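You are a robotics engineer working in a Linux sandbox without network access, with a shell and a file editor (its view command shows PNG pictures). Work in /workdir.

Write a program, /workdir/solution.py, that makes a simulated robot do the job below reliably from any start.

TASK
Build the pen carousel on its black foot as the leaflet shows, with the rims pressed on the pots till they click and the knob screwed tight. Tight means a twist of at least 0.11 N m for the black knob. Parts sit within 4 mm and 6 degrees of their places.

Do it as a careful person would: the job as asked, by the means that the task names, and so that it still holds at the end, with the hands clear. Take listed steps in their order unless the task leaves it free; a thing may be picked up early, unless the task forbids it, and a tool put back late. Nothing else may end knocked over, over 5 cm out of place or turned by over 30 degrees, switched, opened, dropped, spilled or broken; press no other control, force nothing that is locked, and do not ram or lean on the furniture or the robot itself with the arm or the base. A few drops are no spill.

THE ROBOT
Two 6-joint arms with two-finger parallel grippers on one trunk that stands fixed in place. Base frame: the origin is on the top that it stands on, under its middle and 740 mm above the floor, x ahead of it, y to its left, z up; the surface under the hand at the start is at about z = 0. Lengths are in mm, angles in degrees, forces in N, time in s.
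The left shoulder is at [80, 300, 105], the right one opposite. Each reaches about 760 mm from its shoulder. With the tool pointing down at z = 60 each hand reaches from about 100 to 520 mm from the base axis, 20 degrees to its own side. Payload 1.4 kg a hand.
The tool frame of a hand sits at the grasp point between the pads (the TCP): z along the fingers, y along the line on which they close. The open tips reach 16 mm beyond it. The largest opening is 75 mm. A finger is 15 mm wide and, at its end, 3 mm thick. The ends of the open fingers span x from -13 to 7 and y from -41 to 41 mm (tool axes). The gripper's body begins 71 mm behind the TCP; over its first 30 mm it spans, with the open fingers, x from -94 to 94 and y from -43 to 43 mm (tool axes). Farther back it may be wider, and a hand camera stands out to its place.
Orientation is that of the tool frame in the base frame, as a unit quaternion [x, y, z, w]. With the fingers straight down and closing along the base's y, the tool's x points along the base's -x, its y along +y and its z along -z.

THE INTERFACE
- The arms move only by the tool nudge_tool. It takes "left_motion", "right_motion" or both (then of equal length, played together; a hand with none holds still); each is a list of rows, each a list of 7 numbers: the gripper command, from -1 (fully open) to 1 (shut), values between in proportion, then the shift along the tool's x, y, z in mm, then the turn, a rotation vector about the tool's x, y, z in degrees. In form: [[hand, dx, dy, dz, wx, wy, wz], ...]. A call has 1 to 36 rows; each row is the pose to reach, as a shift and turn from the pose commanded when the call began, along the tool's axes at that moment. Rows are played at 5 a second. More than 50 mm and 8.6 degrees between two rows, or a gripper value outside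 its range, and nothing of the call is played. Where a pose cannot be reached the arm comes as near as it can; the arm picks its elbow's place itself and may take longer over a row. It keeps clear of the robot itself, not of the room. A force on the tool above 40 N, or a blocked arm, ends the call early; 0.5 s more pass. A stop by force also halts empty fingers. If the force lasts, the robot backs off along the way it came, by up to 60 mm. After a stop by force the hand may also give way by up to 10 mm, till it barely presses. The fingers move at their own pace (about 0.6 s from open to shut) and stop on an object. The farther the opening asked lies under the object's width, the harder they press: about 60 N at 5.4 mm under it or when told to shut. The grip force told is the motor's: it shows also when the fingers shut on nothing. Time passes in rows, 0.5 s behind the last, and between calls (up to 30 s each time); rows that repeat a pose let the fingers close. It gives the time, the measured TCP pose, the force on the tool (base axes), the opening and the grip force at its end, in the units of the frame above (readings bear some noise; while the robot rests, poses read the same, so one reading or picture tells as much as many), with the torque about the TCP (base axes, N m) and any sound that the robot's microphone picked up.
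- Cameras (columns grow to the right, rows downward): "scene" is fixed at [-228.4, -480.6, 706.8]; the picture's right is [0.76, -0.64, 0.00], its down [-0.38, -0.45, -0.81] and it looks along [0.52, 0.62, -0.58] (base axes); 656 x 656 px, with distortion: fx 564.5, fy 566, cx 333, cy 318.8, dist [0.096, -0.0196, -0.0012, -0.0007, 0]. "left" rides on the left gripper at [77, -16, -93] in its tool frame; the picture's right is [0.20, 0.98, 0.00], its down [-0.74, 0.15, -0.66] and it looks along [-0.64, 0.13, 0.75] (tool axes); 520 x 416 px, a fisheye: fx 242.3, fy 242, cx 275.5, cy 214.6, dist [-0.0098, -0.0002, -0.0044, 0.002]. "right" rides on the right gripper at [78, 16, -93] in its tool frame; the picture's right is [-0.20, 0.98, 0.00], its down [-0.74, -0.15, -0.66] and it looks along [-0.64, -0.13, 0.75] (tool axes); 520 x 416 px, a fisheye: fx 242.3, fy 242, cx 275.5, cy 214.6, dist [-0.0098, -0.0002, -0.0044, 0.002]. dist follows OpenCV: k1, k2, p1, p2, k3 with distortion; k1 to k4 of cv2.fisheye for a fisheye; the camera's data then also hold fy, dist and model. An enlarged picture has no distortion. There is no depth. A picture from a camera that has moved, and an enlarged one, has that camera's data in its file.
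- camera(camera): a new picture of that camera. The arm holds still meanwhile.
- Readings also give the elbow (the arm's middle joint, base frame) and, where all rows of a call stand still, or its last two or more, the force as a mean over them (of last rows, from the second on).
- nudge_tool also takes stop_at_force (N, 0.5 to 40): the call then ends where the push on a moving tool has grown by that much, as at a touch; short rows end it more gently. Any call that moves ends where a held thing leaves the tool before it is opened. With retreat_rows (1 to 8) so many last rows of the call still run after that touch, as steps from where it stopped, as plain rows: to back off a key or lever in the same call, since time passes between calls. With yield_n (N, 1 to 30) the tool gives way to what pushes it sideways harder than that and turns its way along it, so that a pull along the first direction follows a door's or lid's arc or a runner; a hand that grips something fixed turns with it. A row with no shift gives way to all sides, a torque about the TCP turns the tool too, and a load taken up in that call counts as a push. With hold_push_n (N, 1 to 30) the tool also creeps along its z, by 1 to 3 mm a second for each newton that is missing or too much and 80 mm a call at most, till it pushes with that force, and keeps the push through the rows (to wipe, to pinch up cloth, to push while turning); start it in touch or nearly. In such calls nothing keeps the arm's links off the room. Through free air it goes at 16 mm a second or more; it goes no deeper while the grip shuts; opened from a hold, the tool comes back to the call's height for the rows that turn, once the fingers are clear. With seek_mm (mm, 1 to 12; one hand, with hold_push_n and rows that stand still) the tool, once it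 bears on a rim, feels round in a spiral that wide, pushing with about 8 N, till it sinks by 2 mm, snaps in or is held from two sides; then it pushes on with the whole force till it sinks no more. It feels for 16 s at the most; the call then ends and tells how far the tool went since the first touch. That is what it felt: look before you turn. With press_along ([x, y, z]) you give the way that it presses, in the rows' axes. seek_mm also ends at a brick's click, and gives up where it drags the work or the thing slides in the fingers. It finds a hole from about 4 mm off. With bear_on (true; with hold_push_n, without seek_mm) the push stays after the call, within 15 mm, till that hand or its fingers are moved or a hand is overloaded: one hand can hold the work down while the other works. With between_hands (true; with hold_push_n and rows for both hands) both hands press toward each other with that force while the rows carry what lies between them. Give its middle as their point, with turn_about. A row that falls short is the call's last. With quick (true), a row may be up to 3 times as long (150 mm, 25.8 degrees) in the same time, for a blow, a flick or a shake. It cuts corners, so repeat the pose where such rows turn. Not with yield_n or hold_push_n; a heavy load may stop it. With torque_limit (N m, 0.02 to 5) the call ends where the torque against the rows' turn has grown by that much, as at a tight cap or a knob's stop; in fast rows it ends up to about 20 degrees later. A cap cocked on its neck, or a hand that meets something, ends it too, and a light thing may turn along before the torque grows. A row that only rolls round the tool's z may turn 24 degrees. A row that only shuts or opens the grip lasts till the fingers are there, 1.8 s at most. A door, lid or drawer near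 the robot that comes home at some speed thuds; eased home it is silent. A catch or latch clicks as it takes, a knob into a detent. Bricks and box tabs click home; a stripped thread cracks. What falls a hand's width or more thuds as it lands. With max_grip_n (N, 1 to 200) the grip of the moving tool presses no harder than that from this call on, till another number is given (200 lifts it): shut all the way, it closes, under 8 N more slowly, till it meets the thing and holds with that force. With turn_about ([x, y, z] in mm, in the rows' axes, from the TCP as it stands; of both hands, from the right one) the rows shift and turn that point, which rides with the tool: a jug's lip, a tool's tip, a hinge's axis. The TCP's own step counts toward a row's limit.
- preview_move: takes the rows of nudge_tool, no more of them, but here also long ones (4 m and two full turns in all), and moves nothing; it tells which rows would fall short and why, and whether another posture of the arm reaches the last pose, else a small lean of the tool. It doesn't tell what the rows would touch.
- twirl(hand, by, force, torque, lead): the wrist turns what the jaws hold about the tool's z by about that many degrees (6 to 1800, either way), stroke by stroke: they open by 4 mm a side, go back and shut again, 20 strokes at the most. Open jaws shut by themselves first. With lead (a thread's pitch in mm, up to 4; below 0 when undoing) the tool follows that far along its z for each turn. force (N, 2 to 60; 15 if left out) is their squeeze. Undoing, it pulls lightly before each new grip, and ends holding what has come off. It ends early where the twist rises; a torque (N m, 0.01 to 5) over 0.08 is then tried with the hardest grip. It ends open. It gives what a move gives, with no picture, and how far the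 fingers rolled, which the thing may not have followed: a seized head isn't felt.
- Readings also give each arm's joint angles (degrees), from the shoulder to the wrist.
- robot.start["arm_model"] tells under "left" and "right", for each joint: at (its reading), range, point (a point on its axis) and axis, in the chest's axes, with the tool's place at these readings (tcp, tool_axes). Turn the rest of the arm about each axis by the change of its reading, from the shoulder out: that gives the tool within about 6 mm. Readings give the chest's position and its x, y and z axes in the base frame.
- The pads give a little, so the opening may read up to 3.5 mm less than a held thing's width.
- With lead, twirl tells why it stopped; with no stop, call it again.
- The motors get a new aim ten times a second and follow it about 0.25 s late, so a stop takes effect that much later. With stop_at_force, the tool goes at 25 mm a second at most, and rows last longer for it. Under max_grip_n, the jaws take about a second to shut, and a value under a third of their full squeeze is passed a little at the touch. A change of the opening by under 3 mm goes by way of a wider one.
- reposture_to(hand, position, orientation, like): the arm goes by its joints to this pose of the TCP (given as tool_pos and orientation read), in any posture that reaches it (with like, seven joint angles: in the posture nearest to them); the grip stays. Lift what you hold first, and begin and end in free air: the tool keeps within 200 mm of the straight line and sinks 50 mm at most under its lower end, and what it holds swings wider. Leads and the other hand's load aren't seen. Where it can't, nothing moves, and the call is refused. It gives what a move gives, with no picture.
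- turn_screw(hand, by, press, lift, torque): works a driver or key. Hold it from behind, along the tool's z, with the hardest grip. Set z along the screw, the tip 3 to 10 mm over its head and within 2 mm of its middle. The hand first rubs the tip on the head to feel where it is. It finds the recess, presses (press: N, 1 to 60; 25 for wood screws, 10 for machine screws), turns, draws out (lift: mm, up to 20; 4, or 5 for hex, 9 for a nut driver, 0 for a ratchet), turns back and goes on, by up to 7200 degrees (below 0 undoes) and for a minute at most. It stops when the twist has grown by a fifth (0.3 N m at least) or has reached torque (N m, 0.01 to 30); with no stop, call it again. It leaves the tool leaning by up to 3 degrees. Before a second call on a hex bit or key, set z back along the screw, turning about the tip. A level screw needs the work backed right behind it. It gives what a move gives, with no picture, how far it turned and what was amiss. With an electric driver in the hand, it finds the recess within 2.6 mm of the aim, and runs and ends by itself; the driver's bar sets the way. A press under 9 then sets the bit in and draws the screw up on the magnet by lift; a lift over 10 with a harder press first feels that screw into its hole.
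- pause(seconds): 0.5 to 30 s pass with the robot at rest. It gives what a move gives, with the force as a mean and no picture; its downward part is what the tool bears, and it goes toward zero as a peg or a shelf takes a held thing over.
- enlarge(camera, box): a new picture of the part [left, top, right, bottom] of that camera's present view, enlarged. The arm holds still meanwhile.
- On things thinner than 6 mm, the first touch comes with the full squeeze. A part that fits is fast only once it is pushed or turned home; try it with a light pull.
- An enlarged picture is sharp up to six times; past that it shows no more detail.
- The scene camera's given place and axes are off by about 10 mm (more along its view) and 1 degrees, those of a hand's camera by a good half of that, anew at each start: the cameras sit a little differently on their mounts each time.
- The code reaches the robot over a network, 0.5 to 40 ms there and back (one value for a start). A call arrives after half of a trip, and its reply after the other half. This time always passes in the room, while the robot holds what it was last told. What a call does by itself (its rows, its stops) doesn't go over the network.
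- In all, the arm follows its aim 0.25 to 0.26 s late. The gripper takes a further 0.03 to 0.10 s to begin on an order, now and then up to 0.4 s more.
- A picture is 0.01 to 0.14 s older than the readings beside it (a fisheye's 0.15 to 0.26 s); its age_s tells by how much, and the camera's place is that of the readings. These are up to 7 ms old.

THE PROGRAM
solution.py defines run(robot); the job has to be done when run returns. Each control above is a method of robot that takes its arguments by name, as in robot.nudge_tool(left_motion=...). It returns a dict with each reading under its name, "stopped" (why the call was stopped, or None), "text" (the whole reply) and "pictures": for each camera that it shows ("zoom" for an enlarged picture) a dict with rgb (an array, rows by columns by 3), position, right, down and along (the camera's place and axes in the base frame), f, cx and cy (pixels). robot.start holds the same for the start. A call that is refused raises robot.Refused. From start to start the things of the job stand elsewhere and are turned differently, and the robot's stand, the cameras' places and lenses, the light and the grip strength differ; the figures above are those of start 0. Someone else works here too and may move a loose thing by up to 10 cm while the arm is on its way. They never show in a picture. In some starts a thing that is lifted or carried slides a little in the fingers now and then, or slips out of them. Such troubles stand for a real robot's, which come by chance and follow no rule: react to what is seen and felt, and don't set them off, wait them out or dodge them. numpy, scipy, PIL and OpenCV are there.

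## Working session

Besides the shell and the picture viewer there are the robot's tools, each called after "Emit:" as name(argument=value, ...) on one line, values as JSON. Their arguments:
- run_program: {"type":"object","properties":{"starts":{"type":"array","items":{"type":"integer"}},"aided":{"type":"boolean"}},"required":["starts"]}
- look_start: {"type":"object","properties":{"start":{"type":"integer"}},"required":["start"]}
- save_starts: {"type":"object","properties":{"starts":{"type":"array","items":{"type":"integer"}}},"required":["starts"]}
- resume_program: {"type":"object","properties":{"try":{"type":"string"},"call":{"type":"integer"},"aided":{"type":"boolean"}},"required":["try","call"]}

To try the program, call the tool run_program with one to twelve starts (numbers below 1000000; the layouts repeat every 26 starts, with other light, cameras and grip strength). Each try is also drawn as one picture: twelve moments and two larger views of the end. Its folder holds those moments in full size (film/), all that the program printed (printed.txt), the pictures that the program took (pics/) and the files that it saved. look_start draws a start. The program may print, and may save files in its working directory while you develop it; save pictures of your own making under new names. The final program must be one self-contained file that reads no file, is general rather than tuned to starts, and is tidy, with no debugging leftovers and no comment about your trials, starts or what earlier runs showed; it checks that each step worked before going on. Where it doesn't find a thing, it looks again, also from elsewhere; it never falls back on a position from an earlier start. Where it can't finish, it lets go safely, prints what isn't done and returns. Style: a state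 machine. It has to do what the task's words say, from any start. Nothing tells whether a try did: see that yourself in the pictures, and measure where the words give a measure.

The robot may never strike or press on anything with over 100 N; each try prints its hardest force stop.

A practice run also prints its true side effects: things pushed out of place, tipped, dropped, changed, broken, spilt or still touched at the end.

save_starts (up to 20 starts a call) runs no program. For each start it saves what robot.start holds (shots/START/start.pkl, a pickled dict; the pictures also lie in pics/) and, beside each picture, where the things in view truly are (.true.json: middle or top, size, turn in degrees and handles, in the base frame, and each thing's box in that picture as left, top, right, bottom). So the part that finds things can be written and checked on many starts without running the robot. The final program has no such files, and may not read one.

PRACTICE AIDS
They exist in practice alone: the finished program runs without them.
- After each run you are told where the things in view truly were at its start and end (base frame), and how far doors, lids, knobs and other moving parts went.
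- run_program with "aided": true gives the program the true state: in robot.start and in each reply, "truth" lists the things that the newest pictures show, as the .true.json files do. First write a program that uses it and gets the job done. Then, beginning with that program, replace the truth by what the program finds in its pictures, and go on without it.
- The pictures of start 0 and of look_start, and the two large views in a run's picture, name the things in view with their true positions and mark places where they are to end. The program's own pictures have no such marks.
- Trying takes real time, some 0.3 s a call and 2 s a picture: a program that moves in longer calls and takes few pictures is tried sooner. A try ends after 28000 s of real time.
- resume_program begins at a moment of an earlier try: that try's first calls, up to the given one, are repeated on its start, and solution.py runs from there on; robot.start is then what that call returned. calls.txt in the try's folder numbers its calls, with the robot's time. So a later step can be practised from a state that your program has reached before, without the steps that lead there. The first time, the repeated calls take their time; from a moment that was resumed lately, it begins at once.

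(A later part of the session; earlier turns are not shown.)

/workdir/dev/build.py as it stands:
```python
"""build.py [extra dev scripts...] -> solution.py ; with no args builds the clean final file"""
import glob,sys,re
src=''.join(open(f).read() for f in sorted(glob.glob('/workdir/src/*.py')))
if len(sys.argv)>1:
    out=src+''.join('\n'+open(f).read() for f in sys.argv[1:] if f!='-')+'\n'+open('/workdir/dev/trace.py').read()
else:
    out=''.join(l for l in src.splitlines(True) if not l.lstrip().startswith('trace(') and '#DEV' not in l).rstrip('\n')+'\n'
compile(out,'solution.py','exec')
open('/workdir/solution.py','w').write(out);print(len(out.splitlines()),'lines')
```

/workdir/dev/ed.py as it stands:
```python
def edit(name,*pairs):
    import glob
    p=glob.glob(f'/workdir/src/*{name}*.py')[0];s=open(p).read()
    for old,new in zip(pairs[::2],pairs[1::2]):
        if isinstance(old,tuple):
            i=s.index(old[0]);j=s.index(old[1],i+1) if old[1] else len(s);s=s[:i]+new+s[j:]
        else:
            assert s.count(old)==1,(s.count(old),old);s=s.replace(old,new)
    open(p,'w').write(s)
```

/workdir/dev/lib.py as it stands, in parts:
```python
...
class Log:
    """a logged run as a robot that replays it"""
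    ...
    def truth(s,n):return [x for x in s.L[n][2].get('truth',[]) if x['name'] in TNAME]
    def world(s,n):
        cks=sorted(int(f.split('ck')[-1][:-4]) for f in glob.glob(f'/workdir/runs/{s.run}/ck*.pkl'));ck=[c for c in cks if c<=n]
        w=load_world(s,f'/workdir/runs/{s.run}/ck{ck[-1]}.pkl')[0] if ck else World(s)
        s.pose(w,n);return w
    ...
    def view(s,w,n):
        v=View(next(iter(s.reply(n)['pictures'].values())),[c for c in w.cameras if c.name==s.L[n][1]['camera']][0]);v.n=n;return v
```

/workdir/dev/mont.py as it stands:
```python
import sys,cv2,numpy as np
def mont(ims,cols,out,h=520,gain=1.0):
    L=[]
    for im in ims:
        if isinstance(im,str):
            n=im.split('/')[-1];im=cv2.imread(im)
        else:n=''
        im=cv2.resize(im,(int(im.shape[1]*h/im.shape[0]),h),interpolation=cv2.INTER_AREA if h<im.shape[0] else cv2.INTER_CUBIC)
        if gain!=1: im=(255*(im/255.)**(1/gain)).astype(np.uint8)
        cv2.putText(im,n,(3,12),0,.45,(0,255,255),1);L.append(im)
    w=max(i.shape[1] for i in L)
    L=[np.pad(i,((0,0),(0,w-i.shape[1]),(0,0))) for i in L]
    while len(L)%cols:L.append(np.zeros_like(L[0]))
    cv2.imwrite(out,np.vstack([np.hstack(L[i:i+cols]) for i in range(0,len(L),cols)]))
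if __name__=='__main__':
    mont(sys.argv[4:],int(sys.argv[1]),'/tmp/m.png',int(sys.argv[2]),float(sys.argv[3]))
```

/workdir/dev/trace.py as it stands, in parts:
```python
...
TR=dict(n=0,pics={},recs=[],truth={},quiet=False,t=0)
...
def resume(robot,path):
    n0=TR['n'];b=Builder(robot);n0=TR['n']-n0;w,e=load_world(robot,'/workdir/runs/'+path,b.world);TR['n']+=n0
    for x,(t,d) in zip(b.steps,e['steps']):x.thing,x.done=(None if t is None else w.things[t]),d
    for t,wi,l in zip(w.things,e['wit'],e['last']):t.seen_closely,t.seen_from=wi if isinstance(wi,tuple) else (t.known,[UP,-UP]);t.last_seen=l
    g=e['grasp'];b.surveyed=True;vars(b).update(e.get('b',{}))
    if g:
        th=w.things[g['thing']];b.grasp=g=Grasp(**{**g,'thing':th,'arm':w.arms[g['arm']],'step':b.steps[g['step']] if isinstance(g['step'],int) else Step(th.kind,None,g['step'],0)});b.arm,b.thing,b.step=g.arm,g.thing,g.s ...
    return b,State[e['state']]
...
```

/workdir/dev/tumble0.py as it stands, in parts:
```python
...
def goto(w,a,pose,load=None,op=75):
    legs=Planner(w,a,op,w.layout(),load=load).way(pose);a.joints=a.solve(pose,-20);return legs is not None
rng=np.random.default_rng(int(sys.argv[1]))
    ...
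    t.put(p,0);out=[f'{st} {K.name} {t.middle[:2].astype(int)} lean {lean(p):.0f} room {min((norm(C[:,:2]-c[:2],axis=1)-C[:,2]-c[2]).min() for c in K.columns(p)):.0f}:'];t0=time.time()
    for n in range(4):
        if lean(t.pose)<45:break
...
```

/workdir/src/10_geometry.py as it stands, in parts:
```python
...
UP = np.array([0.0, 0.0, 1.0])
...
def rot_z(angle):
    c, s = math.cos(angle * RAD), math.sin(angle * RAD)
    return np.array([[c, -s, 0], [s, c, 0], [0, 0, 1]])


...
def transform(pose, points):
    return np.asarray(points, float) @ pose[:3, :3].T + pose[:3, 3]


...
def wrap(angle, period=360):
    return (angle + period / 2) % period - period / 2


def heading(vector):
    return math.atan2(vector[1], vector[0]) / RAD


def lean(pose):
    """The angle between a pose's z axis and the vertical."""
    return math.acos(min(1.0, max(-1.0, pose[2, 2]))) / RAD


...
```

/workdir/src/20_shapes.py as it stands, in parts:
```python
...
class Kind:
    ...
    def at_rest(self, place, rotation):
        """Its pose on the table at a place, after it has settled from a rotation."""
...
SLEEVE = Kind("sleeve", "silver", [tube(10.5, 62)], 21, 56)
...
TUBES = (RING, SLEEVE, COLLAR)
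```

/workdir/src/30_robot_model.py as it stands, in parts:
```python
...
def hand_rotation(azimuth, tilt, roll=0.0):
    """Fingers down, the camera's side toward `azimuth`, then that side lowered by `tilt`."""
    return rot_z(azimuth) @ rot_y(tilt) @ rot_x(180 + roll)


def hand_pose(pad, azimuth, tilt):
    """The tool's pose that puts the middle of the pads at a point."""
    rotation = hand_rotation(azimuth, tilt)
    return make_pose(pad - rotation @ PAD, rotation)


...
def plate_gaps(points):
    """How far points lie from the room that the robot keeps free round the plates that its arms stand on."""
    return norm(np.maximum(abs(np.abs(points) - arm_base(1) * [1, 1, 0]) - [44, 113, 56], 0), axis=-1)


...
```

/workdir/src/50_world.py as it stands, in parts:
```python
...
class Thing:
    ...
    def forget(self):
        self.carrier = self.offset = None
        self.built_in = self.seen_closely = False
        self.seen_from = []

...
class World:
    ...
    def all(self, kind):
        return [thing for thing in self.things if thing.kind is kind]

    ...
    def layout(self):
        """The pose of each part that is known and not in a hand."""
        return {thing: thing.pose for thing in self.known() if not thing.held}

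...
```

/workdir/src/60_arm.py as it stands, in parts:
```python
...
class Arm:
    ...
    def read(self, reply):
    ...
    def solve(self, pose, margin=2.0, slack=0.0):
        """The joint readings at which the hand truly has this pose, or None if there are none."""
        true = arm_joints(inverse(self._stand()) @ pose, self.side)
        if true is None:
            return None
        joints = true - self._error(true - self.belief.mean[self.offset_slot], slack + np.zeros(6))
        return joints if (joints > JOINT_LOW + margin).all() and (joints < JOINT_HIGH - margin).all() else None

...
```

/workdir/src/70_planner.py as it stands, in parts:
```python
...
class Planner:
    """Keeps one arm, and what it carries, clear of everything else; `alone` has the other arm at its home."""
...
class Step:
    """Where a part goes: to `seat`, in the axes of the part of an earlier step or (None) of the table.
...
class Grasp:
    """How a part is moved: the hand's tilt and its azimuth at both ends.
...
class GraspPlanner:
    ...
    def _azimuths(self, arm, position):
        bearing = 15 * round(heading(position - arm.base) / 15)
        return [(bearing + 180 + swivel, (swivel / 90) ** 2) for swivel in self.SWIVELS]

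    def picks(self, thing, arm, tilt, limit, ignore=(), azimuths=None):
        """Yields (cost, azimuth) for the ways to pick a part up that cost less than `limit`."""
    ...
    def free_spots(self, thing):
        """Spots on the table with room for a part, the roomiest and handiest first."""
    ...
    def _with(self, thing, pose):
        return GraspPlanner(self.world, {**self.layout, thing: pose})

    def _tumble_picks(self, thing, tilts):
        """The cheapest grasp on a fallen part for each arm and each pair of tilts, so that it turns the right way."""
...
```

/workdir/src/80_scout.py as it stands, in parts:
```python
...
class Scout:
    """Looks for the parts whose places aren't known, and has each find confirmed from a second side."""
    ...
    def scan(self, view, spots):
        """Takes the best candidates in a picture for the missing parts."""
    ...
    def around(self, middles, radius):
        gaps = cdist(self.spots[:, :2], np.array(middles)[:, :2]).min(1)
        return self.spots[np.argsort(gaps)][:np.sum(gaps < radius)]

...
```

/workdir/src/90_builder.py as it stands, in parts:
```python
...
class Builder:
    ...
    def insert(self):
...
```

```bash
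cd /workdir && cat dev/trace*.py 2>/dev/null | head -150; cat dev/tr.sh dev/seg.sh dev/sb.sh; cat dev/ov.py; ls runs | tail -30; df -h . | tail -1
```

```text
import pickle,time,os,sys
np.set_printoptions(precision=2,suppress=True,linewidth=220)
TR=dict(n=0,pics={},recs=[],truth={},quiet=False,t=0)
def trace(what,*a):
    if what=='track':
        w,view,thing,frame,seen,m,found=a
        if seen>0:
            print(f"      [{getattr(view,'n',0)}] {view.camera.name}{'' if view.lens.dist is not None else '+'} {thing.kind.name} seen {seen:.2f}",'none' if m is None else f"sup {m.support:.2f} col {m.colour:.2f} sur {m.surprise:.1f} tw {np.round(m.twist,1)}",'' if found else 'MISS')
            try:
                hid=w.screen(view.camera,thing);cp=view.camera.frame().pose;out=[]
                for P in([frame.pose]+([frame.pose@twist_pose(m.twist)] if m else [])):
                    o=thing.kind.outline(inverse(P)[:3,3],max(4*norm(P[:3,3])/view.lens.focal[0],.5));o=o.only(~hid(transform(cp@P,o.points))&view.lens.shows(transform(P,o.points)));out.append(view.lens.project(transform(P,o.points)).astype(np.float32))
                TR['recs'].append(dict(n=getattr(view,'n',0),cam=view.camera.name,kind=thing.kind.name,px=out,found=found,pose=P,prior=frame.pose,spread=w.belief.spread(frame),campose=cp,cast=view.camera.cast,outline=(o.points.astype(np.float32),o.tangents.astype(np.float32),o.outward.astype(np.float32),o.curve),held=isinstance(thing.carrier,Arm),sup=m and m.support))
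            except Exception as e:print('trace err',e)
    elif what=='fingers':print('   fingers',a[0].name,a[1] and (round(a[1].support,2),a[1].twist))
    elif what=='reply':
        arm,r=a;TR['t']=r.get('t',0)
        ex=[l for l in r['text'].split('\n') if not l.startswith(('left_','right_','chest','t:')) and 'joints allow' not in l]
        if ex or r['stopped']:print('   !! call',TR['n'],r['stopped'],ex)
    elif what=='truth':vs_truth(*a)
    elif what=='STATE':
        print(f"#{TR['n']} t={TR['t']:.0f} STATE",a[0]);b=a[1]
        if a[0] in('PLAN','TIGHTEN','PRESS','RECOVER'):
            w=b.world;ti=lambda t:t and w.things.index(t);g=b.grasp
            save_world(w,dict(state=a[0],b={k:v for k,v in vars(b).items() if isinstance(v,(int,float,bool,np.ndarray,np.bool_))},steps=[(ti(x.thing),x.done) for x in b.steps],wit=[(t.seen_closely,t.seen_from) for t in w.things],last=[t.last_seen for t in w.things],
              grasp=g and {**vars(g),'thing':ti(g.thing),'arm':w.arms.index(g.arm),'step':([i for i,x in enumerate(b.steps) if x is g.step] or [g.step.seat])[0]}))
    elif what=='settle':print('     settle',a[0],a[1],a[2])
    else:print(f"  #{TR['n']} t={TR['t']:.0f}",what,*a)
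class Spy:
    def __init__(s,r):
        s.r=r;s.start=r.start;s.Refused=r.Refused;s.log=[('start',{},s.slim(r.start))];s.note(r.start)
    def slim(s,r):return {**r,'pictures':{k:{a:b for a,b in v.items() if a!='rgb'} for k,v in r.get('pictures',{}).items()}}
    def note(s,r):
        if r.get('truth') and r.get('pictures'):TR['truth']=r['truth']
    def __getattr__(s,k):
        f=getattr(s.r,k)
        def g(**kw):
            TR['n']+=1
            try:r=f(**kw)
            except s.Refused as e:print('   !! refused',k,e);s.log.append((k,kw,str(e)));raise
            for v in r.get('pictures',{}).values():TR['pics'][TR['n']]=cv2.imencode('.jpg',v['rgb'][...,::-1],[cv2.IMWRITE_JPEG_QUALITY,97,cv2.IMWRITE_JPEG_SAMPLING_FACTOR,cv2.IMWRITE_JPEG_SAMPLING_FACTOR_444])[1]
            s.log.append((k,kw,s.slim(r)));s.note(r);return r
        return g
_vi=View.__init__
def _vi2(self,*a):_vi(self,*a);self.n=TR['n']
View.__init__=_vi2
TNAME={'blue bearing ring':'blue ring','wooden turntable':'turntable','long silver sleeve':'sleeve','red clip dish':'dish','brass collar':'collar','small pen pot':'pot','black knob':'knob','black pot rim':'rim','carousel foot':'foot'}
def vs_truth(w,things=None):
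    for t in things or w.known():
        c=transform(t.pose,UP*t.kind.height/2);T=[x for x in TR['truth'] if TNAME.get(x['name'])==t.kind.name]
        if T:
            x=min(T,key=lambda x:norm(x['centre']-c));print('      truth',t.kind.name,*map(int,x['centre']),'tilt',x['tilt'],'yaw',int(x['yaw']),'z',*map(int,x['foot_top_z']),'err',*np.round(c-x['centre'],1),'lean',round(lean(t.pose),1),{k:v for k,v in x.items() if k not in('name','centre','size','yaw','tilt','foot_top_z','box')} or '')
def save_world(w,extra=None):
    idx=lambda c:None if c is None else ('a',w.arms.index(c)) if c in w.arms else ('t',w.things.index(c))
    cams=[w.scene]+[a.camera for a in w.arms]
    pickle.dump(dict(mean=w.belief.mean,cov=w.belief.cov,posts=w.posts,sides=w.sides,extra=extra,
        arms=[{k:v for k,v in vars(a).items() if isinstance(v,(np.ndarray,float,int,bool))} for a in w.arms],
        cams=[(c.mount,c.cast) for c in cams],things=[(t.offset,idx(t.carrier),t.built_in) for t in w.things]),open(f"ck{TR['n']}.pkl",'wb'))
def load_world(robot,path,w=None):
    D=pickle.load(open(path,'rb'));TR['n']=int(path.split('ck')[-1][:-4]);w=w or World(robot);w.belief.mean,w.belief.cov,w.posts=D['mean'],D['cov'],D['posts'];w.sides=D.get('sides',np.array([-425.,520]))
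    for a,d in zip(w.arms,D['arms']):vars(a).update(d)
    for c,d in zip([w.scene]+[a.camera for a in w.arms],D['cams']):c.mount,c.cast=d
    for t,(o,c,b) in zip(w.things,D['things']):t.offset,t.built_in=o,b;t.carrier=c and (w.arms if c[0]=='a' else w.things)[c[1]]
    w.draw_fence();return w,D['extra']
def resume(robot,path):
    n0=TR['n'];b=Builder(robot);n0=TR['n']-n0;w,e=load_world(robot,'/workdir/runs/'+path,b.world);TR['n']+=n0
    for x,(t,d) in zip(b.steps,e['steps']):x.thing,x.done=(None if t is None else w.things[t]),d
    for t,wi,l in zip(w.things,e['wit'],e['last']):t.seen_closely,t.seen_from=wi if isinstance(wi,tuple) else (t.known,[UP,-UP]);t.last_seen=l
    g=e['grasp'];b.surveyed=True;vars(b).update(e.get('b',{}))
    if g:
        th=w.things[g['thing']];b.grasp=g=Grasp(**{**g,'thing':th,'arm':w.arms[g['arm']],'step':b.steps[g['step']] if isinstance(g['step'],int) else Step(th.kind,None,g['step'],0)});b.arm,b.thing,b.step=g.arm,g.thing,g.step
    return b,State[e['state']]
if 'run' in globals():
    _run=run
    def run(robot):
        spy=Spy(robot);t0=time.time();real=sys.stdout;sys.stdout=open('trace.txt','w',buffering=1)
        try:_run(spy)
        except Exception:
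            import traceback;traceback.print_exc(file=sys.stdout)
        finally:
            pickle.dump(dict(log=spy.log,recs=TR['recs'],pics=TR['pics']),open('log.pkl','wb'));print('real',round(time.time()-t0),'cpu',round(time.process_time()),'calls',TR['n'],'t',TR['t'])
            sys.stdout.close();sys.stdout=real;print(''.join(open('trace.txt').readlines()[-3:])[-400:])
#!/bin/bash
# tr.sh run start [regex] [width] : condensed trace
grep -E "${3:-PLAN |Setback|!!|found|dropped|forecast|Error|Not |^real}" /workdir/runs/$1_start$2/trace.txt | sed 's/  */ /g; s/\[ /[/g' | cut -c1-${4:-150}
#!/bin/bash
# seg.sh run start from to [keep-kinds regex] : trace between calls
awk -v a=$3 -v b=$4 -v k="${5:-NONE}" '{if(match($0,/^ *(#|\[)[0-9]+/)){s=substr($0,RSTART,RLENGTH);gsub(/[^0-9]/,"",s);n=s+0}} n>=a&&n<=b{if($0~/ seen /&&$0!~k)next;print}' /workdir/runs/$1_start$2/trace.txt | sed -E 's/  */ /g; s/\[ /[/g; s/ t=[0-9]+//; s/([0-9]\.[0-9]{2})[0-9]+/\1/g' | cut -c1-${6:-150}
#!/bin/bash
# sb.sh run start regex before kinds [max] : what led to a setback
grep -v -P "(?<!$5) seen \d" /workdir/runs/$1_start$2/trace.txt | sed -E 's/  */ /g; s/\[ /[/g; s/ t=[0-9]+//; s/([0-9]\.[0-9]{2})[0-9]+/\1/g' | grep -m${6:-1} -B$4 -E "$3" | cut -c1-130
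"""ov.py run cols height n[:kind]... overlays fitted outlines"""
import sys,glob,pickle,cv2,numpy as np
sys.path.insert(0,'/workdir/dev')
from mont import mont
run=sys.argv[1];D=pickle.load(open(f'/workdir/runs/{run}/log.pkl','rb'));ims=[]
for a in sys.argv[4:]:
    n,*kind=a.split(':');n=int(n)
    im=cv2.imdecode(D['pics'][n],1);im=(255*np.clip(im/np.percentile(im,97),0,1)**.6).astype(np.uint8);S=3;im=cv2.resize(im,None,fx=S,fy=S,interpolation=cv2.INTER_CUBIC);box=None
    for r in D['recs']:
        if r['n']==n and (not kind or r['kind'].startswith(kind[0])):
            for px,c in zip(r['px'],((255,128,0),(0,255,0) if r['found'] else (0,0,255))):
                if px is r['px'][0] and r['found']:continue
                for p in px:cv2.circle(im,tuple(np.round(((p+.5)*S-.5)*16).astype(int)),24,c,-1,cv2.LINE_AA,4)
            if kind and len(r['px'][-1]):box=r['px'][-1]*S
    if box is not None:
        m=(box.min(0)+box.max(0))/2;h=np.ptp(box,axis=0).max()/2*1.15+15;x0,y0=np.maximum(m-h,0).astype(int);im=im[y0:int(m[1]+h),x0:int(m[0]+h)].copy()
    cv2.putText(im,a,(3,im.shape[0]//18),0,im.shape[0]/600,(0,255,255),max(1,im.shape[0]//400));ims.append(im)
mont(ims,int(sys.argv[2]),'/tmp/m.png',int(sys.argv[3]))
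007_start0
008_start0
009_start0
010_start0
011_start0
012_start0
013_start0
014_start0
014_start1
015_start0
016_start0
017_start0
018_start0
018_start1
018_start10
018_start4
018_start6
018_start8
019_start8
020_start8
021_start10
021_start11
021_start12
021_start2
021_start3
021_start4
021_start5
021_start7
021_start8
021_start9
/dev/vda        252G  5.5G   76G   7% /
```

```bash
cd /workdir && for d in runs/0{14,15,16,17,18,19,20,21}_*; do echo "== $d: $(grep -c . $d/trace.txt)"; grep -E "Setback|Not " $d/trace.txt | sort | uniq -c | cut -c1-140; done
```

```text
== runs/014_start0: 1320
== runs/014_start1: 59
      1 Setback: the left arm was held up on its way
== runs/015_start0: 352
      1 Setback: the left arm was held up on its way
== runs/016_start0: 391
== runs/017_start0: 42
== runs/018_start0: 1781
      1 Setback: the rim has slipped out of the fingers
== runs/018_start1: 1780
      2 Setback: the collar hasn't gone in
      1 Setback: the pot has slipped out of the fingers
      1 Setback: the pot hasn't gone in
== runs/018_start10: 1456
      1 Not done: the collar isn't fitted.
      1 Not done: the knob isn't fitted.
     10 Setback: no hand can bring the collar to its place
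      1 Setback: the left arm has no free way
      1 Setback: the pot doesn't come to rest over its place
      1 Setback: the rim meets something on its way down
== runs/018_start4: 3016
      1 Setback: the blue ring meets something on its way down
      8 Setback: the foot isn't found
      4 Setback: the pot hasn't gone in
      2 Setback: the pot is no longer where it was
== runs/018_start6: 1857
      1 Not sure: the collar isn't seen in its place any more.
== runs/018_start8: 998
      1 Not done: the blue ring isn't fitted.
      1 Not done: the collar isn't fitted.
      1 Not done: the dish isn't fitted.
      1 Not done: the knob isn't fitted.
      3 Not done: the pot isn't fitted.
      3 Not done: the rim isn't fitted.
      1 Not done: the sleeve isn't fitted.
      1 Not done: the turntable isn't fitted.
     10 Setback: the right arm was held up on its way
== runs/019_start8: 3
== runs/020_start8: 3
== runs/021_start10: 958
      1 Not done: the collar isn't fitted.
      1 Not done: the dish isn't fitted.
      1 Not done: the knob isn't fitted.
      3 Not done: the pot isn't fitted.
      3 Not done: the rim isn't fitted.
      1 Not done: the sleeve isn't fitted.
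      1 Not done: the turntable isn't fitted.
      1 Setback: the dish isn't seen in the fingers
      6 Setback: the dish meets something on its way down
      6 Setback: the left arm has no free way
      1 Setback: the sleeve has slipped out of the fingers
== runs/021_start11: 1783
== runs/021_start12: 1560
== runs/021_start2: 1964
      1 Setback: the turntable is no longer where it was
== runs/021_start3: 1695
      1 Setback: the turntable has slipped out of the fingers
== runs/021_start4: 566
      1 Not done: the collar isn't fitted.
      1 Not done: the dish isn't fitted.
      1 Not done: the knob isn't fitted.
      3 Not done: the pot isn't fitted.
      3 Not done: the rim isn't fitted.
      1 Not done: the sleeve isn't fitted.
      1 Not done: the turntable isn't fitted.
     12 Setback: the left arm has no free way
== runs/021_start5: 1631
      1 Not sure: the collar isn't seen in its place any more.
      1 Not sure: the rim isn't seen in its place any more.
== runs/021_start7: 1576
== runs/021_start8: 1653
== runs/021_start9: 1643
```

```bash
cd /workdir && for d in runs/0{14,15,16,17,18,19,20,21}_*; do grep -B6 "slipped out" $d/trace.txt | grep -v " seen " | cut -c1-200 | sed "s|^|$(basename $d) |"; done
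```

```text
018_start0   #309 t=436 pad [ 0.38 -0.28 12.11]
018_start0 #311 t=441 STATE CARRY
018_start0       truth rim 453 8 33 tilt 1 yaw 81 z 27 40 err 12.9 0.6 0.9 lean 0.8 
018_start0   #312 t=441 travel left [-15.29 319.43 145.64   0.29  29.84   0.25] [26, 16]
018_start0    !! call 313 stopped in row 12 (left hand): the held thing left the tool; the commanded pose is now the measured one ['heard: thud', 'stopped in row 12 (left hand): the held thing left the tool; the
018_start0 Setback: the rim has slipped out of the fingers
018_start1      settle 0 [-0.26 -0.18  2.05] 0.3
018_start1      settle 1 [ 1.31  0.45 -1.24] 0.2
018_start1      settle 2 [ 1.02  0.28 -1.27] 0.2
018_start1   #160 t=242 settled [ 1.02  0.28 -1.27]
018_start1   #160 t=242 pad [-1.57 -0.54 77.26]
018_start1    !! call 162 stopped in row 8 (right hand): the held thing left the tool; the commanded pose is now the measured one ['stopped in row 8 (right hand): the held thing left the tool; the commanded pose
018_start1 Setback: the pot has slipped out of the fingers
021_start10   #194 t=212 pad [-0.9  -0.11 57.79]
021_start10 #196 t=217 STATE CARRY
021_start10       truth sleeve 673 329 60 tilt 0 yaw 8 z 29 91 err 6.4 9.0 -1.1 lean 1.2 
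021_start10   #197 t=217 travel left [ 10.02 304.91  72.81   4.98  45.95  -0.29] [28, 22]
021_start10    !! call 199 stopped in row 12 (left hand): the held thing left the tool; the commanded pose is now the measured one ['heard: thud', 'stopped in row 12 (left hand): the held thing left the tool; the
021_start10 Setback: the sleeve has slipped out of the fingers
021_start3   #149 t=210 pad [-0.64  0.04 29.84]
021_start3 #151 t=215 STATE CARRY
021_start3       truth turntable 368 413 43 tilt 2 yaw 168 z 21 66 err -2.5 0.4 0.8 lean 1.7 
021_start3   #152 t=215 travel left [-18.55 246.83 211.89  18.55  35.13  -0.58] [24, 14, 4]
021_start3    !! call 153 stopped in row 11 (left hand): the held thing left the tool; the commanded pose is now the measured one ['stopped in row 11 (left hand): the held thing left the tool; the commanded pose
021_start3 Setback: the turntable has slipped out of the fingers
```

```bash
cd /workdir && cat > /tmp/e.py <<'EOF'
import sys;sys.path.insert(0,'/workdir/dev')
from ed import edit
edit('planner',
('def pick_pose','class Planner'),'''def pick_pose(kind, pose, azimuth, tilt, height=0.0):
    """The hand's pose at a height over its grip on a part, which it takes by the nearer end.

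    A part far out, or close to an arm's plate, is come at on a slant and taken with the edge of the pads.
    """
    back = rot_z(azimuth)[:, 0]
    end = np.clip(-5 * pose[:3, 2] @ hand_rotation(azimuth, tilt)[:, 2], -1, 1)
    pad = transform(pose, kind.middle + end * (kind.grip_height * UP - kind.middle))
    pad[2] = max(pad[2], 11)
    way = UP + 0.3 * back * (int(tilt > 42) - int(tilt < 0))
    edge = min(max(tilt - 50, 0), 3) * (1.3 * UP + 0.8 * back) + [4 * (plate_gaps(pad) < 15), 0, 0]
    return hand_pose(pad + edge + height * way, azimuth, tilt)


''',
'''    TUMBLES = ((45, -45), (45, -38), (-37, 46), (-25, 62), (-15, 70))
''','''    TUMBLES = ((45, -45), (45, -38), (35, -50), (-37, 46), (-25, 62), (-15, 70))
    SHIFTS = tuple((tilt, tilt) for tilt in (0, 15, -15, 30, -30, 45))
''',
('    def _tumble_picks','    def can_pick'),'''    def _tumble_picks(self, thing, tilts):
        """The cheapest grasp on a fallen part for each arm and each pair of tilts, so that it turns the right way."""
        pose, grasps = self.layout[thing], []
        for arm, (tilt, new_tilt) in itertools.product(self.world.arms, tilts):
            ends = (0, 180) if thing.kind in TUBES or tilt == new_tilt else (0,) if tilt > 0 else (180,)
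            along = [(heading(pose[:3, 2]) + end + skew, abs(skew) / 10) for end in ends for skew in (0, -SKEW, SKEW)]
            for cost, azimuth in sorted(self.picks(thing, arm, tilt, math.inf, (), along if lies(pose) else None))[:1]:
                grasps.append(Grasp(cost + (90 - abs(new_tilt - tilt)) / 10, thing, arm, tilt, azimuth, new_tilt=new_tilt))
        return sorted(grasps, key=lambda grasp: grasp.cost)

    def tumble(self, thing):
        """The best way to bring a fallen part a quarter turn nearer to upright, or to lay it where that can be done."""
        kind, best, spots = thing.kind, Grasp(math.inf), self.free_spots(thing)
        for grasp in self._tumble_picks(thing, self.TUMBLES + self.SHIFTS):
            if best.cost < math.inf and (grasp.cost > best.cost or grasp.tilt == grasp.new_tilt):
                continue
            held = hand_rotation(grasp.pick_azimuth, grasp.tilt).T @ self.layout[thing][:3, :3]
            planner = Planner(self.world, grasp.arm, kind.opening, self.layout, (thing,), alone=True)
            places = []
            for spot in spots:
                for azimuth, cost in self._azimuths(grasp.arm, spot):
                    pose = kind.at_rest(spot, hand_rotation(azimuth, grasp.new_tilt) @ held)
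                    cost += planner.cost(pick_pose(kind, pose, azimuth, grasp.new_tilt, height) for height in (0, 40))
                    places.append((grasp.cost + cost, azimuth, spot, pose))
            for cost, azimuth, spot, pose in sorted(places, key=lambda place: place[0])[:40]:
                if cost < best.cost and lean(pose) > 45:
                    further = self._with(thing, pose)._tumble_picks(thing, self.TUMBLES)
                    cost += further[0].cost + 5 if further else math.inf
                if cost < best.cost:
                    best = replace(grasp, cost=cost, place_azimuth=azimuth, step=Step(kind, None, spot, 0))
        return best

''',
'AWKWARD = 3.0\n','AWKWARD = 3.0\nSKEW = 15.0\n')
edit('geometry','''def unit(vectors):''','''def lies(pose):
    return 45 < lean(pose) < 135


def unit(vectors):''')
edit('builder','''        if 45 < lean(pose) < 135:
            azimuth += wrap(heading(pose[:3, 2]) - azimuth, 180)
''','''        if lies(pose):
            skew = wrap(heading(pose[:3, 2]) - azimuth, 180)
            azimuth += skew - np.clip(skew, -SKEW, SKEW)
''')
EOF
python3 /tmp/e.py && (python3 dev/tumble0.py 1 16 > /tmp/t1.txt 2>&1 & python3 dev/tumble0.py 2 16 > /tmp/t2.txt 2>&1; wait; cat /tmp/t1.txt /tmp/t2.txt)
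```

```text
6 sleeve [210 270] lean 90 room 32: l-25>62/5.5 gap12 3s
11 dish [359 324] lean 180 room 7: l-15>-15/15.1 gap42 l-37>46/9.9 gap22 r-37>46/4.8 gap11 21s
5 blue ring [157 110] lean 90 room 15: l0>0/15.0 gap23 r45>-38/7.6 gap15 6s
10 sleeve [662 302] lean 90 room 52: !!none 0s
10 dish [541 169] lean 180 room 19: l45>-38/11.0 gap29 l45>-38/4.6 gap17 9s
2 rim [232 -44] lean 180 room 19: r45>-38/10.2 gap27 r45>-38/4.4 gap17 12s
1 pot [460  -1] lean 180 room 77: r-37>46/9.6 gap28!!way00 l35>-50/1.9 gap20 6s
3 rim [284  97] lean 180 room 8: l-37>46/9.9 gap25 r-37>46/4.7 gap11 10s
2 pot [431 -44] lean 90 room 41: l-25>62/0.3 gap33!!way01 2s
9 sleeve [407 185] lean 90 room 16: l0>0/18.7 gap51 r35>-50/1.5 gap34 7s
10 pot [396 460] lean 90 room 66: l15>15/17.9 gap31 l-15>70/4.0 gap14 4s
6 pot [446  53] lean 90 room 5: l15>15/17.1 gap42 r-25>62/0.3 gap24 5s
12 pot [336 211] lean 90 room 28: l-25>62/0.5 gap25 1s
1 pot [167  32] lean 90 room 3: l0>0/14.3 gap42 r-25>62/0.3 gap23 5s
1 rim [206   8] lean 180 room 13: r-37>46/11.5 gap19 l45>-38/5.7 gap21 9s
0 sleeve [410 379] lean 90 room 67: l0>0/15.9 gap50 l35>-50/1.6 gap34 6s
10 pot [384 251] lean 90 room 20: l-25>62/2.3 gap33 2s
7 sleeve [427 171] lean 90 room 11: l15>15/18.2 gap36 r35>-50/1.5 gap34 7s
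6 blue ring [220 144] lean 90 room 2: l15>15/17.7 gap22 r45>-38/12.2 gap17!!way10 8s
10 sleeve [654 321] lean 90 room 20: !!none 0s
1 sleeve [401  79] lean 90 room 12: l-37>46/6.9 gap49!!way10 3s
2 rim [188  -9] lean 180 room 45: r45>-38/10.2 gap27 r45>-38/4.4 gap17 11s
8 pot [487 -99] lean 90 room 8: r0>0/17.2 gap45 r-25>62/0.3 gap26 5s
6 sleeve [208 292] lean 90 room 52: l35>-50/2.2 gap21!!way10 3s
4 sleeve [547 430] lean 90 room 42: l35>-50/2.6 gap30 3s
10 sleeve [637 318] lean 90 room 8: !!none 0s
8 pot [ 547 -143] lean 90 room 64: !!none 0s
1 rim [407  31] lean 180 room 23: r45>-38/10.9 gap16 r-37>46/5.1 gap11 8s
0 blue ring [428 220] lean 90 room 10: l-37>46/8.7 gap9 5s
0 rim [192  65] lean 180 room 41: l-37>46/9.7 gap19 r45>-38/4.7 gap15 10s
11 knob [273  44] lean 90 room 63: l-37>46/5.2 gap13 2s
10 dish [474 189] lean 180 room 0: l45>-38/11.4 gap29 l45>-38/4.6 gap17 8s
```

```bash
cd /workdir && cat > /tmp/e.py <<'EOF'
import sys;sys.path.insert(0,'/workdir/dev')
from ed import edit
edit('planner',
'''    TUMBLES = ((45, -45), (45, -38), (35, -50), (-37, 46), (-25, 62), (-15, 70))
    SHIFTS = tuple((tilt, tilt) for tilt in (0, 15, -15, 30, -30, 45))
''','''    TUMBLES = [(tilt, tilt - math.copysign(turn, tilt)) for turn in (90, 80) for tilt in (-42, -33, -25, -15, 38, 47, 54)]
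    SHIFTS = [(tilt, tilt) for tilt in (0, 15, -15, 30, -30, 45)]
''',
'''        floor = (hand[self.body, 2] - hand[self.body, 3]).min()
''','''        floor = (hand[:, 2] - hand[:, 3])[self.hand[:, 2] < -50].min()
''',
'''        nodes += [np.array([bearing''','''        nodes += [end * [1, 1, 1, ease, 1, 1] + [0, 0, rise, 0, lean_to * (25 - end[4]), 0] for end in ends
                  for rise in (30, 100) for ease, lean_to in ((0.5, 0), (1, 1), (0.5, 0.5))]
        nodes += [np.array([bearing''')
EOF
python3 /tmp/e.py && (python3 dev/tumble0.py 1 16 > /tmp/t1.txt 2>&1 & python3 dev/tumble0.py 2 16 > /tmp/t2.txt 2>&1; wait; cat /tmp/t1.txt /tmp/t2.txt)
```

```text
6 sleeve [210 270] lean 90 room 32: l-25>55.0/5.4 gap13 3s
11 dish [359 324] lean 180 room 7: l-25>55.0/13.5 gap-0 r-42>38.0/6.1 gap27 7s
5 blue ring [157 110] lean 90 room 15: l0>0/14.6 gap23 r-33>47.0/10.9 gap8 9s
10 sleeve [662 302] lean 90 room 52: !!none 0s
10 dish [541 169] lean 180 room 19: l47>-33.0/12.6 gap24 l-42>38.0/6.1 gap31 19s
2 rim [232 -44] lean 180 room 19: r38>-42.0/10.8 gap10 r-42>38.0/5.1 gap31 27s
1 pot [460  -1] lean 180 room 77: r54>-26.0/7.4 gap21 r-15>65.0/1.7 gap21 30s
3 rim [284  97] lean 180 room 8: r38>-42.0/11.2 gap10 r-42>38.0/5.1 gap32 27s
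2 pot [431 -44] lean 90 room 41: l-25>65.0/0.6 gap25!!way01 3s
9 sleeve [407 185] lean 90 room 16: l0>0/18.4 gap51 r-25>55.0/2.4 gap27 14s
10 pot [396 460] lean 90 room 66: l15>15/17.4 gap31 l-15>65.0/3.0 gap18 7s
6 pot [446  53] lean 90 room 5: l15>15/16.8 gap20 l-15>65.0/1.6 gap27 7s
12 pot [336 211] lean 90 room 28: l-25>65.0/0.8 gap21 2s
1 pot [167  32] lean 90 room 3: l0>0/14.0 gap44 r38>-52.0/1.4 gap25 8s
1 rim [206   8] lean 180 room 13: r-33>47.0/11.9 gap19!!way01 l47>-33.0/7.5 gap17 21s
0 sleeve [410 379] lean 90 room 67: l0>0/15.6 gap50 r-25>55.0/2.4 gap30 9s
10 pot [384 251] lean 90 room 20: l-25>65.0/2.6 gap26 2s
7 sleeve [427 171] lean 90 room 11: l-15>65.0/10.5 gap4 2s
6 blue ring [220 144] lean 90 room 2: l15>15/17.2 gap22 r-33>47.0/11.1 gap7!!way00 9s
10 sleeve [654 321] lean 90 room 20: !!none 0s
1 sleeve [401  79] lean 90 room 12: l-25>55.0/7.9 gap29 2s
2 rim [188  -9] lean 180 room 45: r38>-42.0/10.8 gap10 r-42>38.0/5.1 gap31 26s
8 pot [487 -99] lean 90 room 8: r0>0/16.7 gap25 r38>-52.0/1.4 gap38 7s
6 sleeve [208 292] lean 90 room 52: l38>-42.0/5.3 gap22!!way10 3s
4 sleeve [547 430] lean 90 room 42: l38>-42.0/3.9 gap37 3s
10 sleeve [637 318] lean 90 room 8: !!none 0s
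8 pot [ 547 -143] lean 90 room 64: !!none 0s
1 rim [407  31] lean 180 room 23: r38>-42.0/11.8 gap10 r-33>47.0/11.7 gap13 23s
0 blue ring [428 220] lean 90 room 10: l-33>47.0/10.0 gap7 7s
0 rim [192  65] lean 180 room 41: r38>-42.0/11.1 gap10 r-42>38.0/6.8 gap35 29s
11 knob [273  44] lean 90 room 63: l-33>47.0/7.0 gap11 3s
10 dish [474 189] lean 180 room 0: l47>-33.0/13.0 gap24 l-42>38.0/6.1 gap31 23s
```

```bash
cd /workdir && sed -i 's|^    legs=Planner(w,a,op,w.layout(),load=load).way(pose);a.joints=a.solve(pose,-20);return legs is not None|    P=Planner(w,a,op,w.layout(),load=load);legs=P.way(pose)\n    if legs is None:print("   from",pose_stance(a,a.pose),P.check(a.pose),a.joints,"to",pose_stance(a,pose),P.check(pose),a.solve(pose,-20),[round(P.check(shifted(pose,h*UP))[0]) for h in (10,30,70,120)])\n    a.joints=a.solve(pose,-20);return legs is not None|' dev/tumble0.py && sed -i 's|^    for n in range(4):|    if len(sys.argv)>3 and str(it) not in sys.argv[3:]:continue\n    for n in range(4):|' dev/tumble0.py && (python3 dev/tumble0.py 1 16 8 14 > /tmp/t1.txt 2>&1 & python3 dev/tumble0.py 2 16 2 7 > /tmp/t2.txt 2>&1; wait; cat /tmp/t1.txt /tmp/t2.txt)
```

```text
   from [ -1.87 175.   245.     0.    35.    -0.  ] (np.float64(53.914271315262766), 0.02922030144133749) [  1.87 -35.38 101.41  78.97  90.     0.  ] to [ -47.58  494.08   58.   -104.81  -25.     -0.  ] (np.float64(8.127062648879912), 0.0) [ 60.84  50.83  52.52  75.92 114.99 -91.71] [12, 16, -99, -99]
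2 pot [431 -44] lean 90 room 41: l-25>65.0/0.6 gap25!!way01 3s
   from [ 19.64 175.   245.     0.    35.    -0.  ] (np.float64(15.149224751069937), 0.02922030144133749) [ 19.64 -35.38 101.41  78.97  90.    -0.  ] to [ 66.18 344.97  44.    68.82 -33.    -0.  ] (np.float64(11.064513567164028), 0.885761562945687) [ 83.58  41.71  77.01  83.32 115.2  -46.43] [11, -99, -99, -99]
1 rim [206   8] lean 180 room 13: r-33>47.0/11.9 gap19!!way01 l47>-33.0/7.5 gap17 21s
   from [ 19.64 175.   245.     0.    35.    -0.  ] (np.float64(15.149224751069937), 0.02922030144133749) [ 19.64 -35.38 101.41  78.97  90.    -0.  ] to [ 32.81 473.32  49.   -92.81 -33.    -0.  ] (np.float64(13.046739336380211), 1.438819277214004) [17.05 57.86 45.63 84.79 57.94 74.67] [-99, -99, -99, -99]
   from [ 32.81 473.32  49.   -92.81 -33.    -0.  ] (np.float64(33.15291788973739), 1.438819277213986) [17.05 57.86 45.63 84.79 57.94 74.67] to [ 29.43 448.81  28.23   0.57  47.    -0.  ] (np.float64(16.977823434661502), 1.5655439422949087) [ 29.27  13.14 122.12  -2.26  89.46  -0.5 ] [25, 42, 78, 80]
6 blue ring [220 144] lean 90 room 2: l15>15/17.2 gap22 r-33>47.0/11.1 gap7!!way00 11s
   from [-12.54 143.3   43.    81.94  38.     0.  ] (np.float64(25.069936723115347), 1.96980569224621) [ 41.57 -19.75 140.54  74.84 125.09 115.94] to [ -52.8   444.44   70.5  -112.2   -42.     -0.  ] (np.float64(34.872103111591194), 0.0) [ 72.47  34.25  87.17  56.29 131.95 -93.41] [29, 18, -10, -33]
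6 sleeve [208 292] lean 90 room 52: l38>-42.0/5.3 gap22!!way10 3s
```

```bash
cd /workdir && cat > /tmp/e.py <<'EOF'
import sys;sys.path.insert(0,'/workdir/dev')
from ed import edit
edit('planner',
'''                cost += planner.cost(pick_pose(kind, pose, azimuth, tilt, height) for height in (0, 32, 16))
''','''                cost += planner.grip_cost(kind, pose, azimuth, tilt)
''',
'''                    cost += planner.cost(pick_pose(kind, pose, azimuth, grasp.new_tilt, height) for height in (0, 40))
''','''                    cost += planner.grip_cost(kind, pose, azimuth, grasp.new_tilt)
''',
'''    def _line_cost(self''','''    def grip_cost(self, kind, pose, azimuth, tilt):
        """The cost of coming down to a part on the table. A hand that leans back soon runs out of reach above it."""
        *way, above = (pick_pose(kind, pose, azimuth, tilt, height) for height in (0, 32, 16, 100))
        return self.cost(way) + 5 * (tilt < 0 and self.arm.solve(above) is None)

    def _line_cost(self''')
EOF
python3 /tmp/e.py; ls runs/021_start10/ | head -30; dev/seg.sh 021 10 196 215 sleeve | head -60; cat dev/det.py
```

```text
calls.txt
ck179.pkl
ck200.pkl
ck202.pkl
ck228.pkl
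ck234.pkl
ck239.pkl
ck250.pkl
ck259.pkl
ck268.pkl
ck270.pkl
ck371.pkl
ck380.pkl
ck397.pkl
ck398.pkl
ck399.pkl
ck401.pkl
ck403.pkl
ck405.pkl
ck407.pkl
ck47.pkl
film
film.png
log.pkl
pics
printed.txt
solution.py
trace.txt
#196 STATE CARRY
 [197] left+ sleeve seen 0.79 sup 0.84 col 0.94 sur 0.7 tw [0.7 -0.5 -1.1 0. 0.9 0. ] 
 truth sleeve 673 329 60 tilt 0 yaw 8 z 29 91 err 6.4 9.0 -1.1 lean 1.2 
 #197 travel left [10.02 304.91 72.81 4.98 45.95 -0.29] [28, 22]
 !! call 199 stopped in row 12 (left hand): the held thing left the tool; the commanded pose is now the measured one ['heard: thud', 'stopped in row 1
Setback: the sleeve has slipped out of the fingers
#200 STATE RECOVER
#202 STATE PLAN
 #203 found sleeve [729.83 -55.55] 0.59
 [203] scene sleeve seen 1.00 sup 0.62 col 0.74 sur 0.0 tw [0. 0.1 -0. 0. 0. 0. ] 
 #203 found collar [741.62 372.99] 0.53
 [204] scene+ sleeve seen 1.00 sup 0.37 col 0.88 sur 11.1 tw [1.1 -2.9 0.2 0. 0. -0. ] MISS
 [205] right+ sleeve seen 1.00 sup 0.04 col 0.63 sur 4.4 tw [-0.9 -0.6 -0.9 0.1 0. -0. ] MISS
 [206] left+ sleeve seen 1.00 sup 0.20 col 1.00 sur 2.5 tw [3.1 -0.8 7.9 -0. -0.7 -0. ] MISS
 #206 dropped sleeve [729.89 -55.47 0. ]
 #209 forecast turntable 6.0 False
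 #209 forecast dish inf False
 #209 PLAN dish [564.37 192.17] -> [363.64 353.71 0. ] left 30 135 165 0 0.8 3.7
#209 STATE APPROACH
 #209 travel left [-12.07 515.77 125. -32.93 30. -0. ] [22, 15]
 #213 travel left [-12.08 515.83 44.76 -32.92 30. -0. ] [10]
 settle 0 [2.29 -0.81 6.28] 0.6
 settle 1 [0.36 -0.96 2.32] 0.3
"""det.py run n... : scan logged pictures with an empty world (first picture) and compare to truth"""
exec(open('/workdir/dev/lib.py').read())
trace=lambda *a:0
for run in sys.argv[1:]:
    L=Log(run);w=World(L);L.pose(w,7);sc=Scout(w);t0=time.time();sc.scan(L.view(w,7),sc.spots);T=L.truth(7);E=[]
    for t in w.known():
        c=[np.array(x['centre'][:2]) for x in T if TNAME[x['name']]==t.kind.name] or [np.array([300,120])]
        E.append(min((t.position[:2]-x for x in c),key=norm))
    E=np.array(E);X=np.array([t.position[:2] for t in w.known()]);ok=norm(E-np.median(E,0),axis=1)<25;A=np.c_[X,np.ones(len(X))];R=norm(E-A@np.linalg.lstsq(A[ok],E[ok],rcond=None)[0],axis=1)
    print(run,f'{time.time()-t0:.0f}s','missing',[t.kind.name for t in sc.missing()],'bad',[(t.kind.name,round(r,1)) for t,r in zip(w.known(),R.tolist()) if r>2])
```

```bash
cd /workdir && sed -n 196,204p runs/021_start10/calls.txt | cut -c1-150; cat > dev/x6.py <<'EOF'
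def run(robot):
    b,s=resume(robot,'021_start10/ck200.pkl')
    b.run(s)
EOF
python3 dev/build.py dev/x6.py
```

```text
196 217.2 s nudge_tool
197 217.2 s enlarge
198 224.1 s nudge_tool
199 227.0 s nudge_tool
200 227.8 s reposture_to
201 229.1 s nudge_tool
202 231.3 s nudge_tool
203 231.3 s camera
204 232.4 s enlarge
2437 lines
```

```bash
cd /workdir && cat > dev/fall0.py <<'EOF'
exec(open('/workdir/dev/lib.py').read())
L=Log('021_start10')
for n in map(int,sys.argv[1:]):
    if n not in L.D['pics']:continue
    w=L.world(n);sl=w.all(SLEEVE)[0];sl.forget();sl.last_seen=np.array([420.,340,60]);sc=Scout(w);v=L.view(w,n);t0=time.time()
    T=[(x['centre'],x['tilt'],x['yaw']) for x in L.truth(n) if 'sleeve' in x['name']]
    if not T:continue
    print(n,v.camera.name,T)
    sc.missing=lambda:[sl] if not sl.known else []
    sc.scan(v,sc.around([sl.last_seen],140));print('   ->',sl.known and (sl.middle,heading(sl.pose[:3,2]),lean(sl.pose)),f'{time.time()-t0:.1f}s')
EOF
python3 dev/fall0.py $(seq 203 226) 278 2>&1 | cut -c1-170
```

```text
203 scene [([374.0, 338.0, 10.0], 90, 100.0)]
   -> False 2.2s
204 scene [([374.0, 338.0, 10.0], 90, 100.0)]
   -> False 0.0s
205 right [([374.0, 338.0, 10.0], 90, 100.0)]
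   -> False 0.0s
206 left [([374.0, 338.0, 10.0], 90, 100.0)]
   -> False 1.4s
207 scene [([374.0, 338.0, 10.0], 90, 100.0)]
   -> False 0.0s
208 right [([374.0, 338.0, 10.0], 90, 100.0)]
  #202 t=0 found sleeve [477.96 280.22  23.11] 23 0.78
      [208] right+ sleeve seen 0.51 sup 0.70 col 1.00 sur 1.8 tw [ 1.9  5.4 -4.5 -6.4  6.   0. ] 
   -> (array([472.11, 271.89,  26.63]), 44.35153587862883, 8.718572083121856) 1.5s
209 left [([374.0, 338.0, 10.0], 90, 100.0)]
   -> False 0.7s
212 left [([374.0, 338.0, 10.0], 90, 100.0)]
   -> False 0.2s
213 scene [([374.0, 338.0, 10.0], 90, 100.0)]
  #202 t=0 found sleeve [376.62 342.04  16.24] 93 0.59
      [213] scene+ sleeve seen 1.00 sup 0.58 col 1.00 sur 0.4 tw [-5.9  0.6 -0.5  0.5  3.8  0. ] 
   -> (array([376.79, 341.66,  13.03]), 10.038373984474996, 93.37034563140767) 3.5s
215 left [([374.0, 338.0, 10.0], 90, 100.0)]
   -> False 0.4s
218 left [([374.0, 338.0, 10.0], 90, 100.0)]
   -> False 0.1s
222 left [([374.0, 338.0, 10.0], 90, 100.0)]
   -> False 0.0s
226 left [([387.0, 339.0, 10.0], 90, 99.0)]
   -> False 2.3s
278 scene [([401.0, 340.0, 10.0], 90, 98.0)]
  #270 t=0 found sleeve [403.71 344.61  15.81] 91 0.66
      [278] scene+ sleeve seen 1.00 sup 0.69 col 1.00 sur 0.9 tw [ 3.7 -0.5  1.2 -0.7 -5.2 -0. ] 
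   -> (array([405.47, 344.24,   9.76]), 9.557875598090448, 84.85371185047379) 4.3s
```

```bash
cd /workdir && python3 dev/ov.py 021_start10 3 480 203 206 208 213 226 278
```

```text
(no output)
```

View /tmp/m.png

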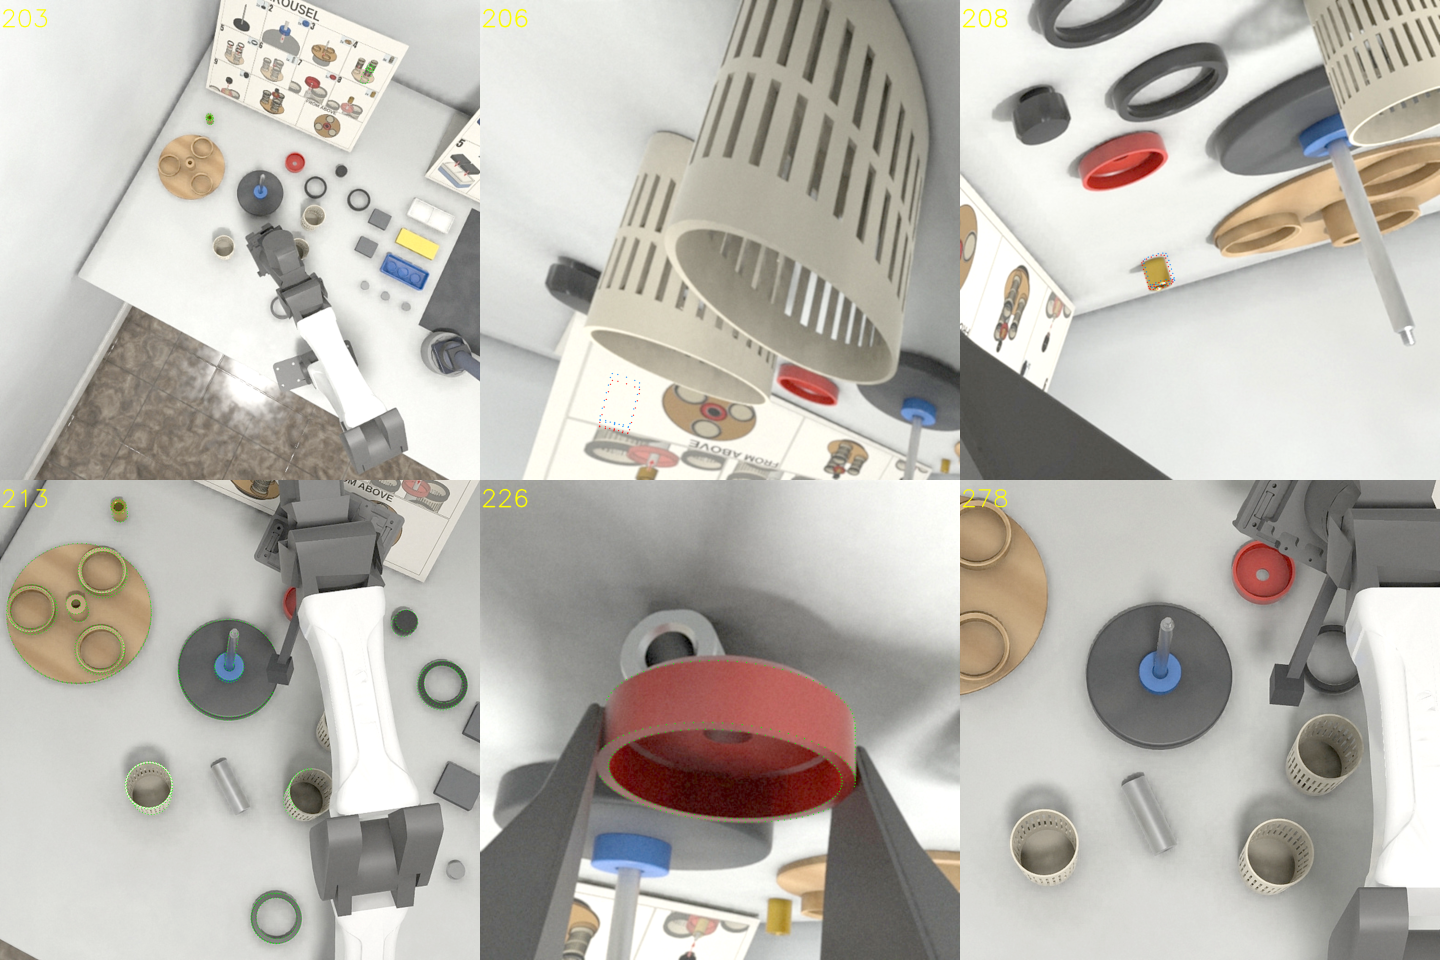

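```bash
cd /workdir && cat >> dev/fall0.py <<'EOF'
ims=[]
for r in TR['recs']:
    im=cv2.imdecode(L.D['pics'][r['n']],1);S=6;im=cv2.resize(im,None,fx=S,fy=S,interpolation=cv2.INTER_CUBIC);px=r['px'][-1]
    for p in px:cv2.circle(im,tuple(np.round(((p+.5)*S-.5)*16).astype(int)),24,(0,255,0),-1,cv2.LINE_AA,4)
    box=px*S;m=(box.min(0)+box.max(0))/2;h=np.ptp(box,axis=0).max()/2*1.15+35;x0,y0=np.maximum(m-h,0).astype(int);ims.append(im[y0:int(m[1]+h),x0:int(m[0]+h)].copy())
mont(ims,3,'/tmp/m.png',400)
EOF
python3 dev/fall0.py 208 213 278 >/dev/null
```

```text
(no output)
```

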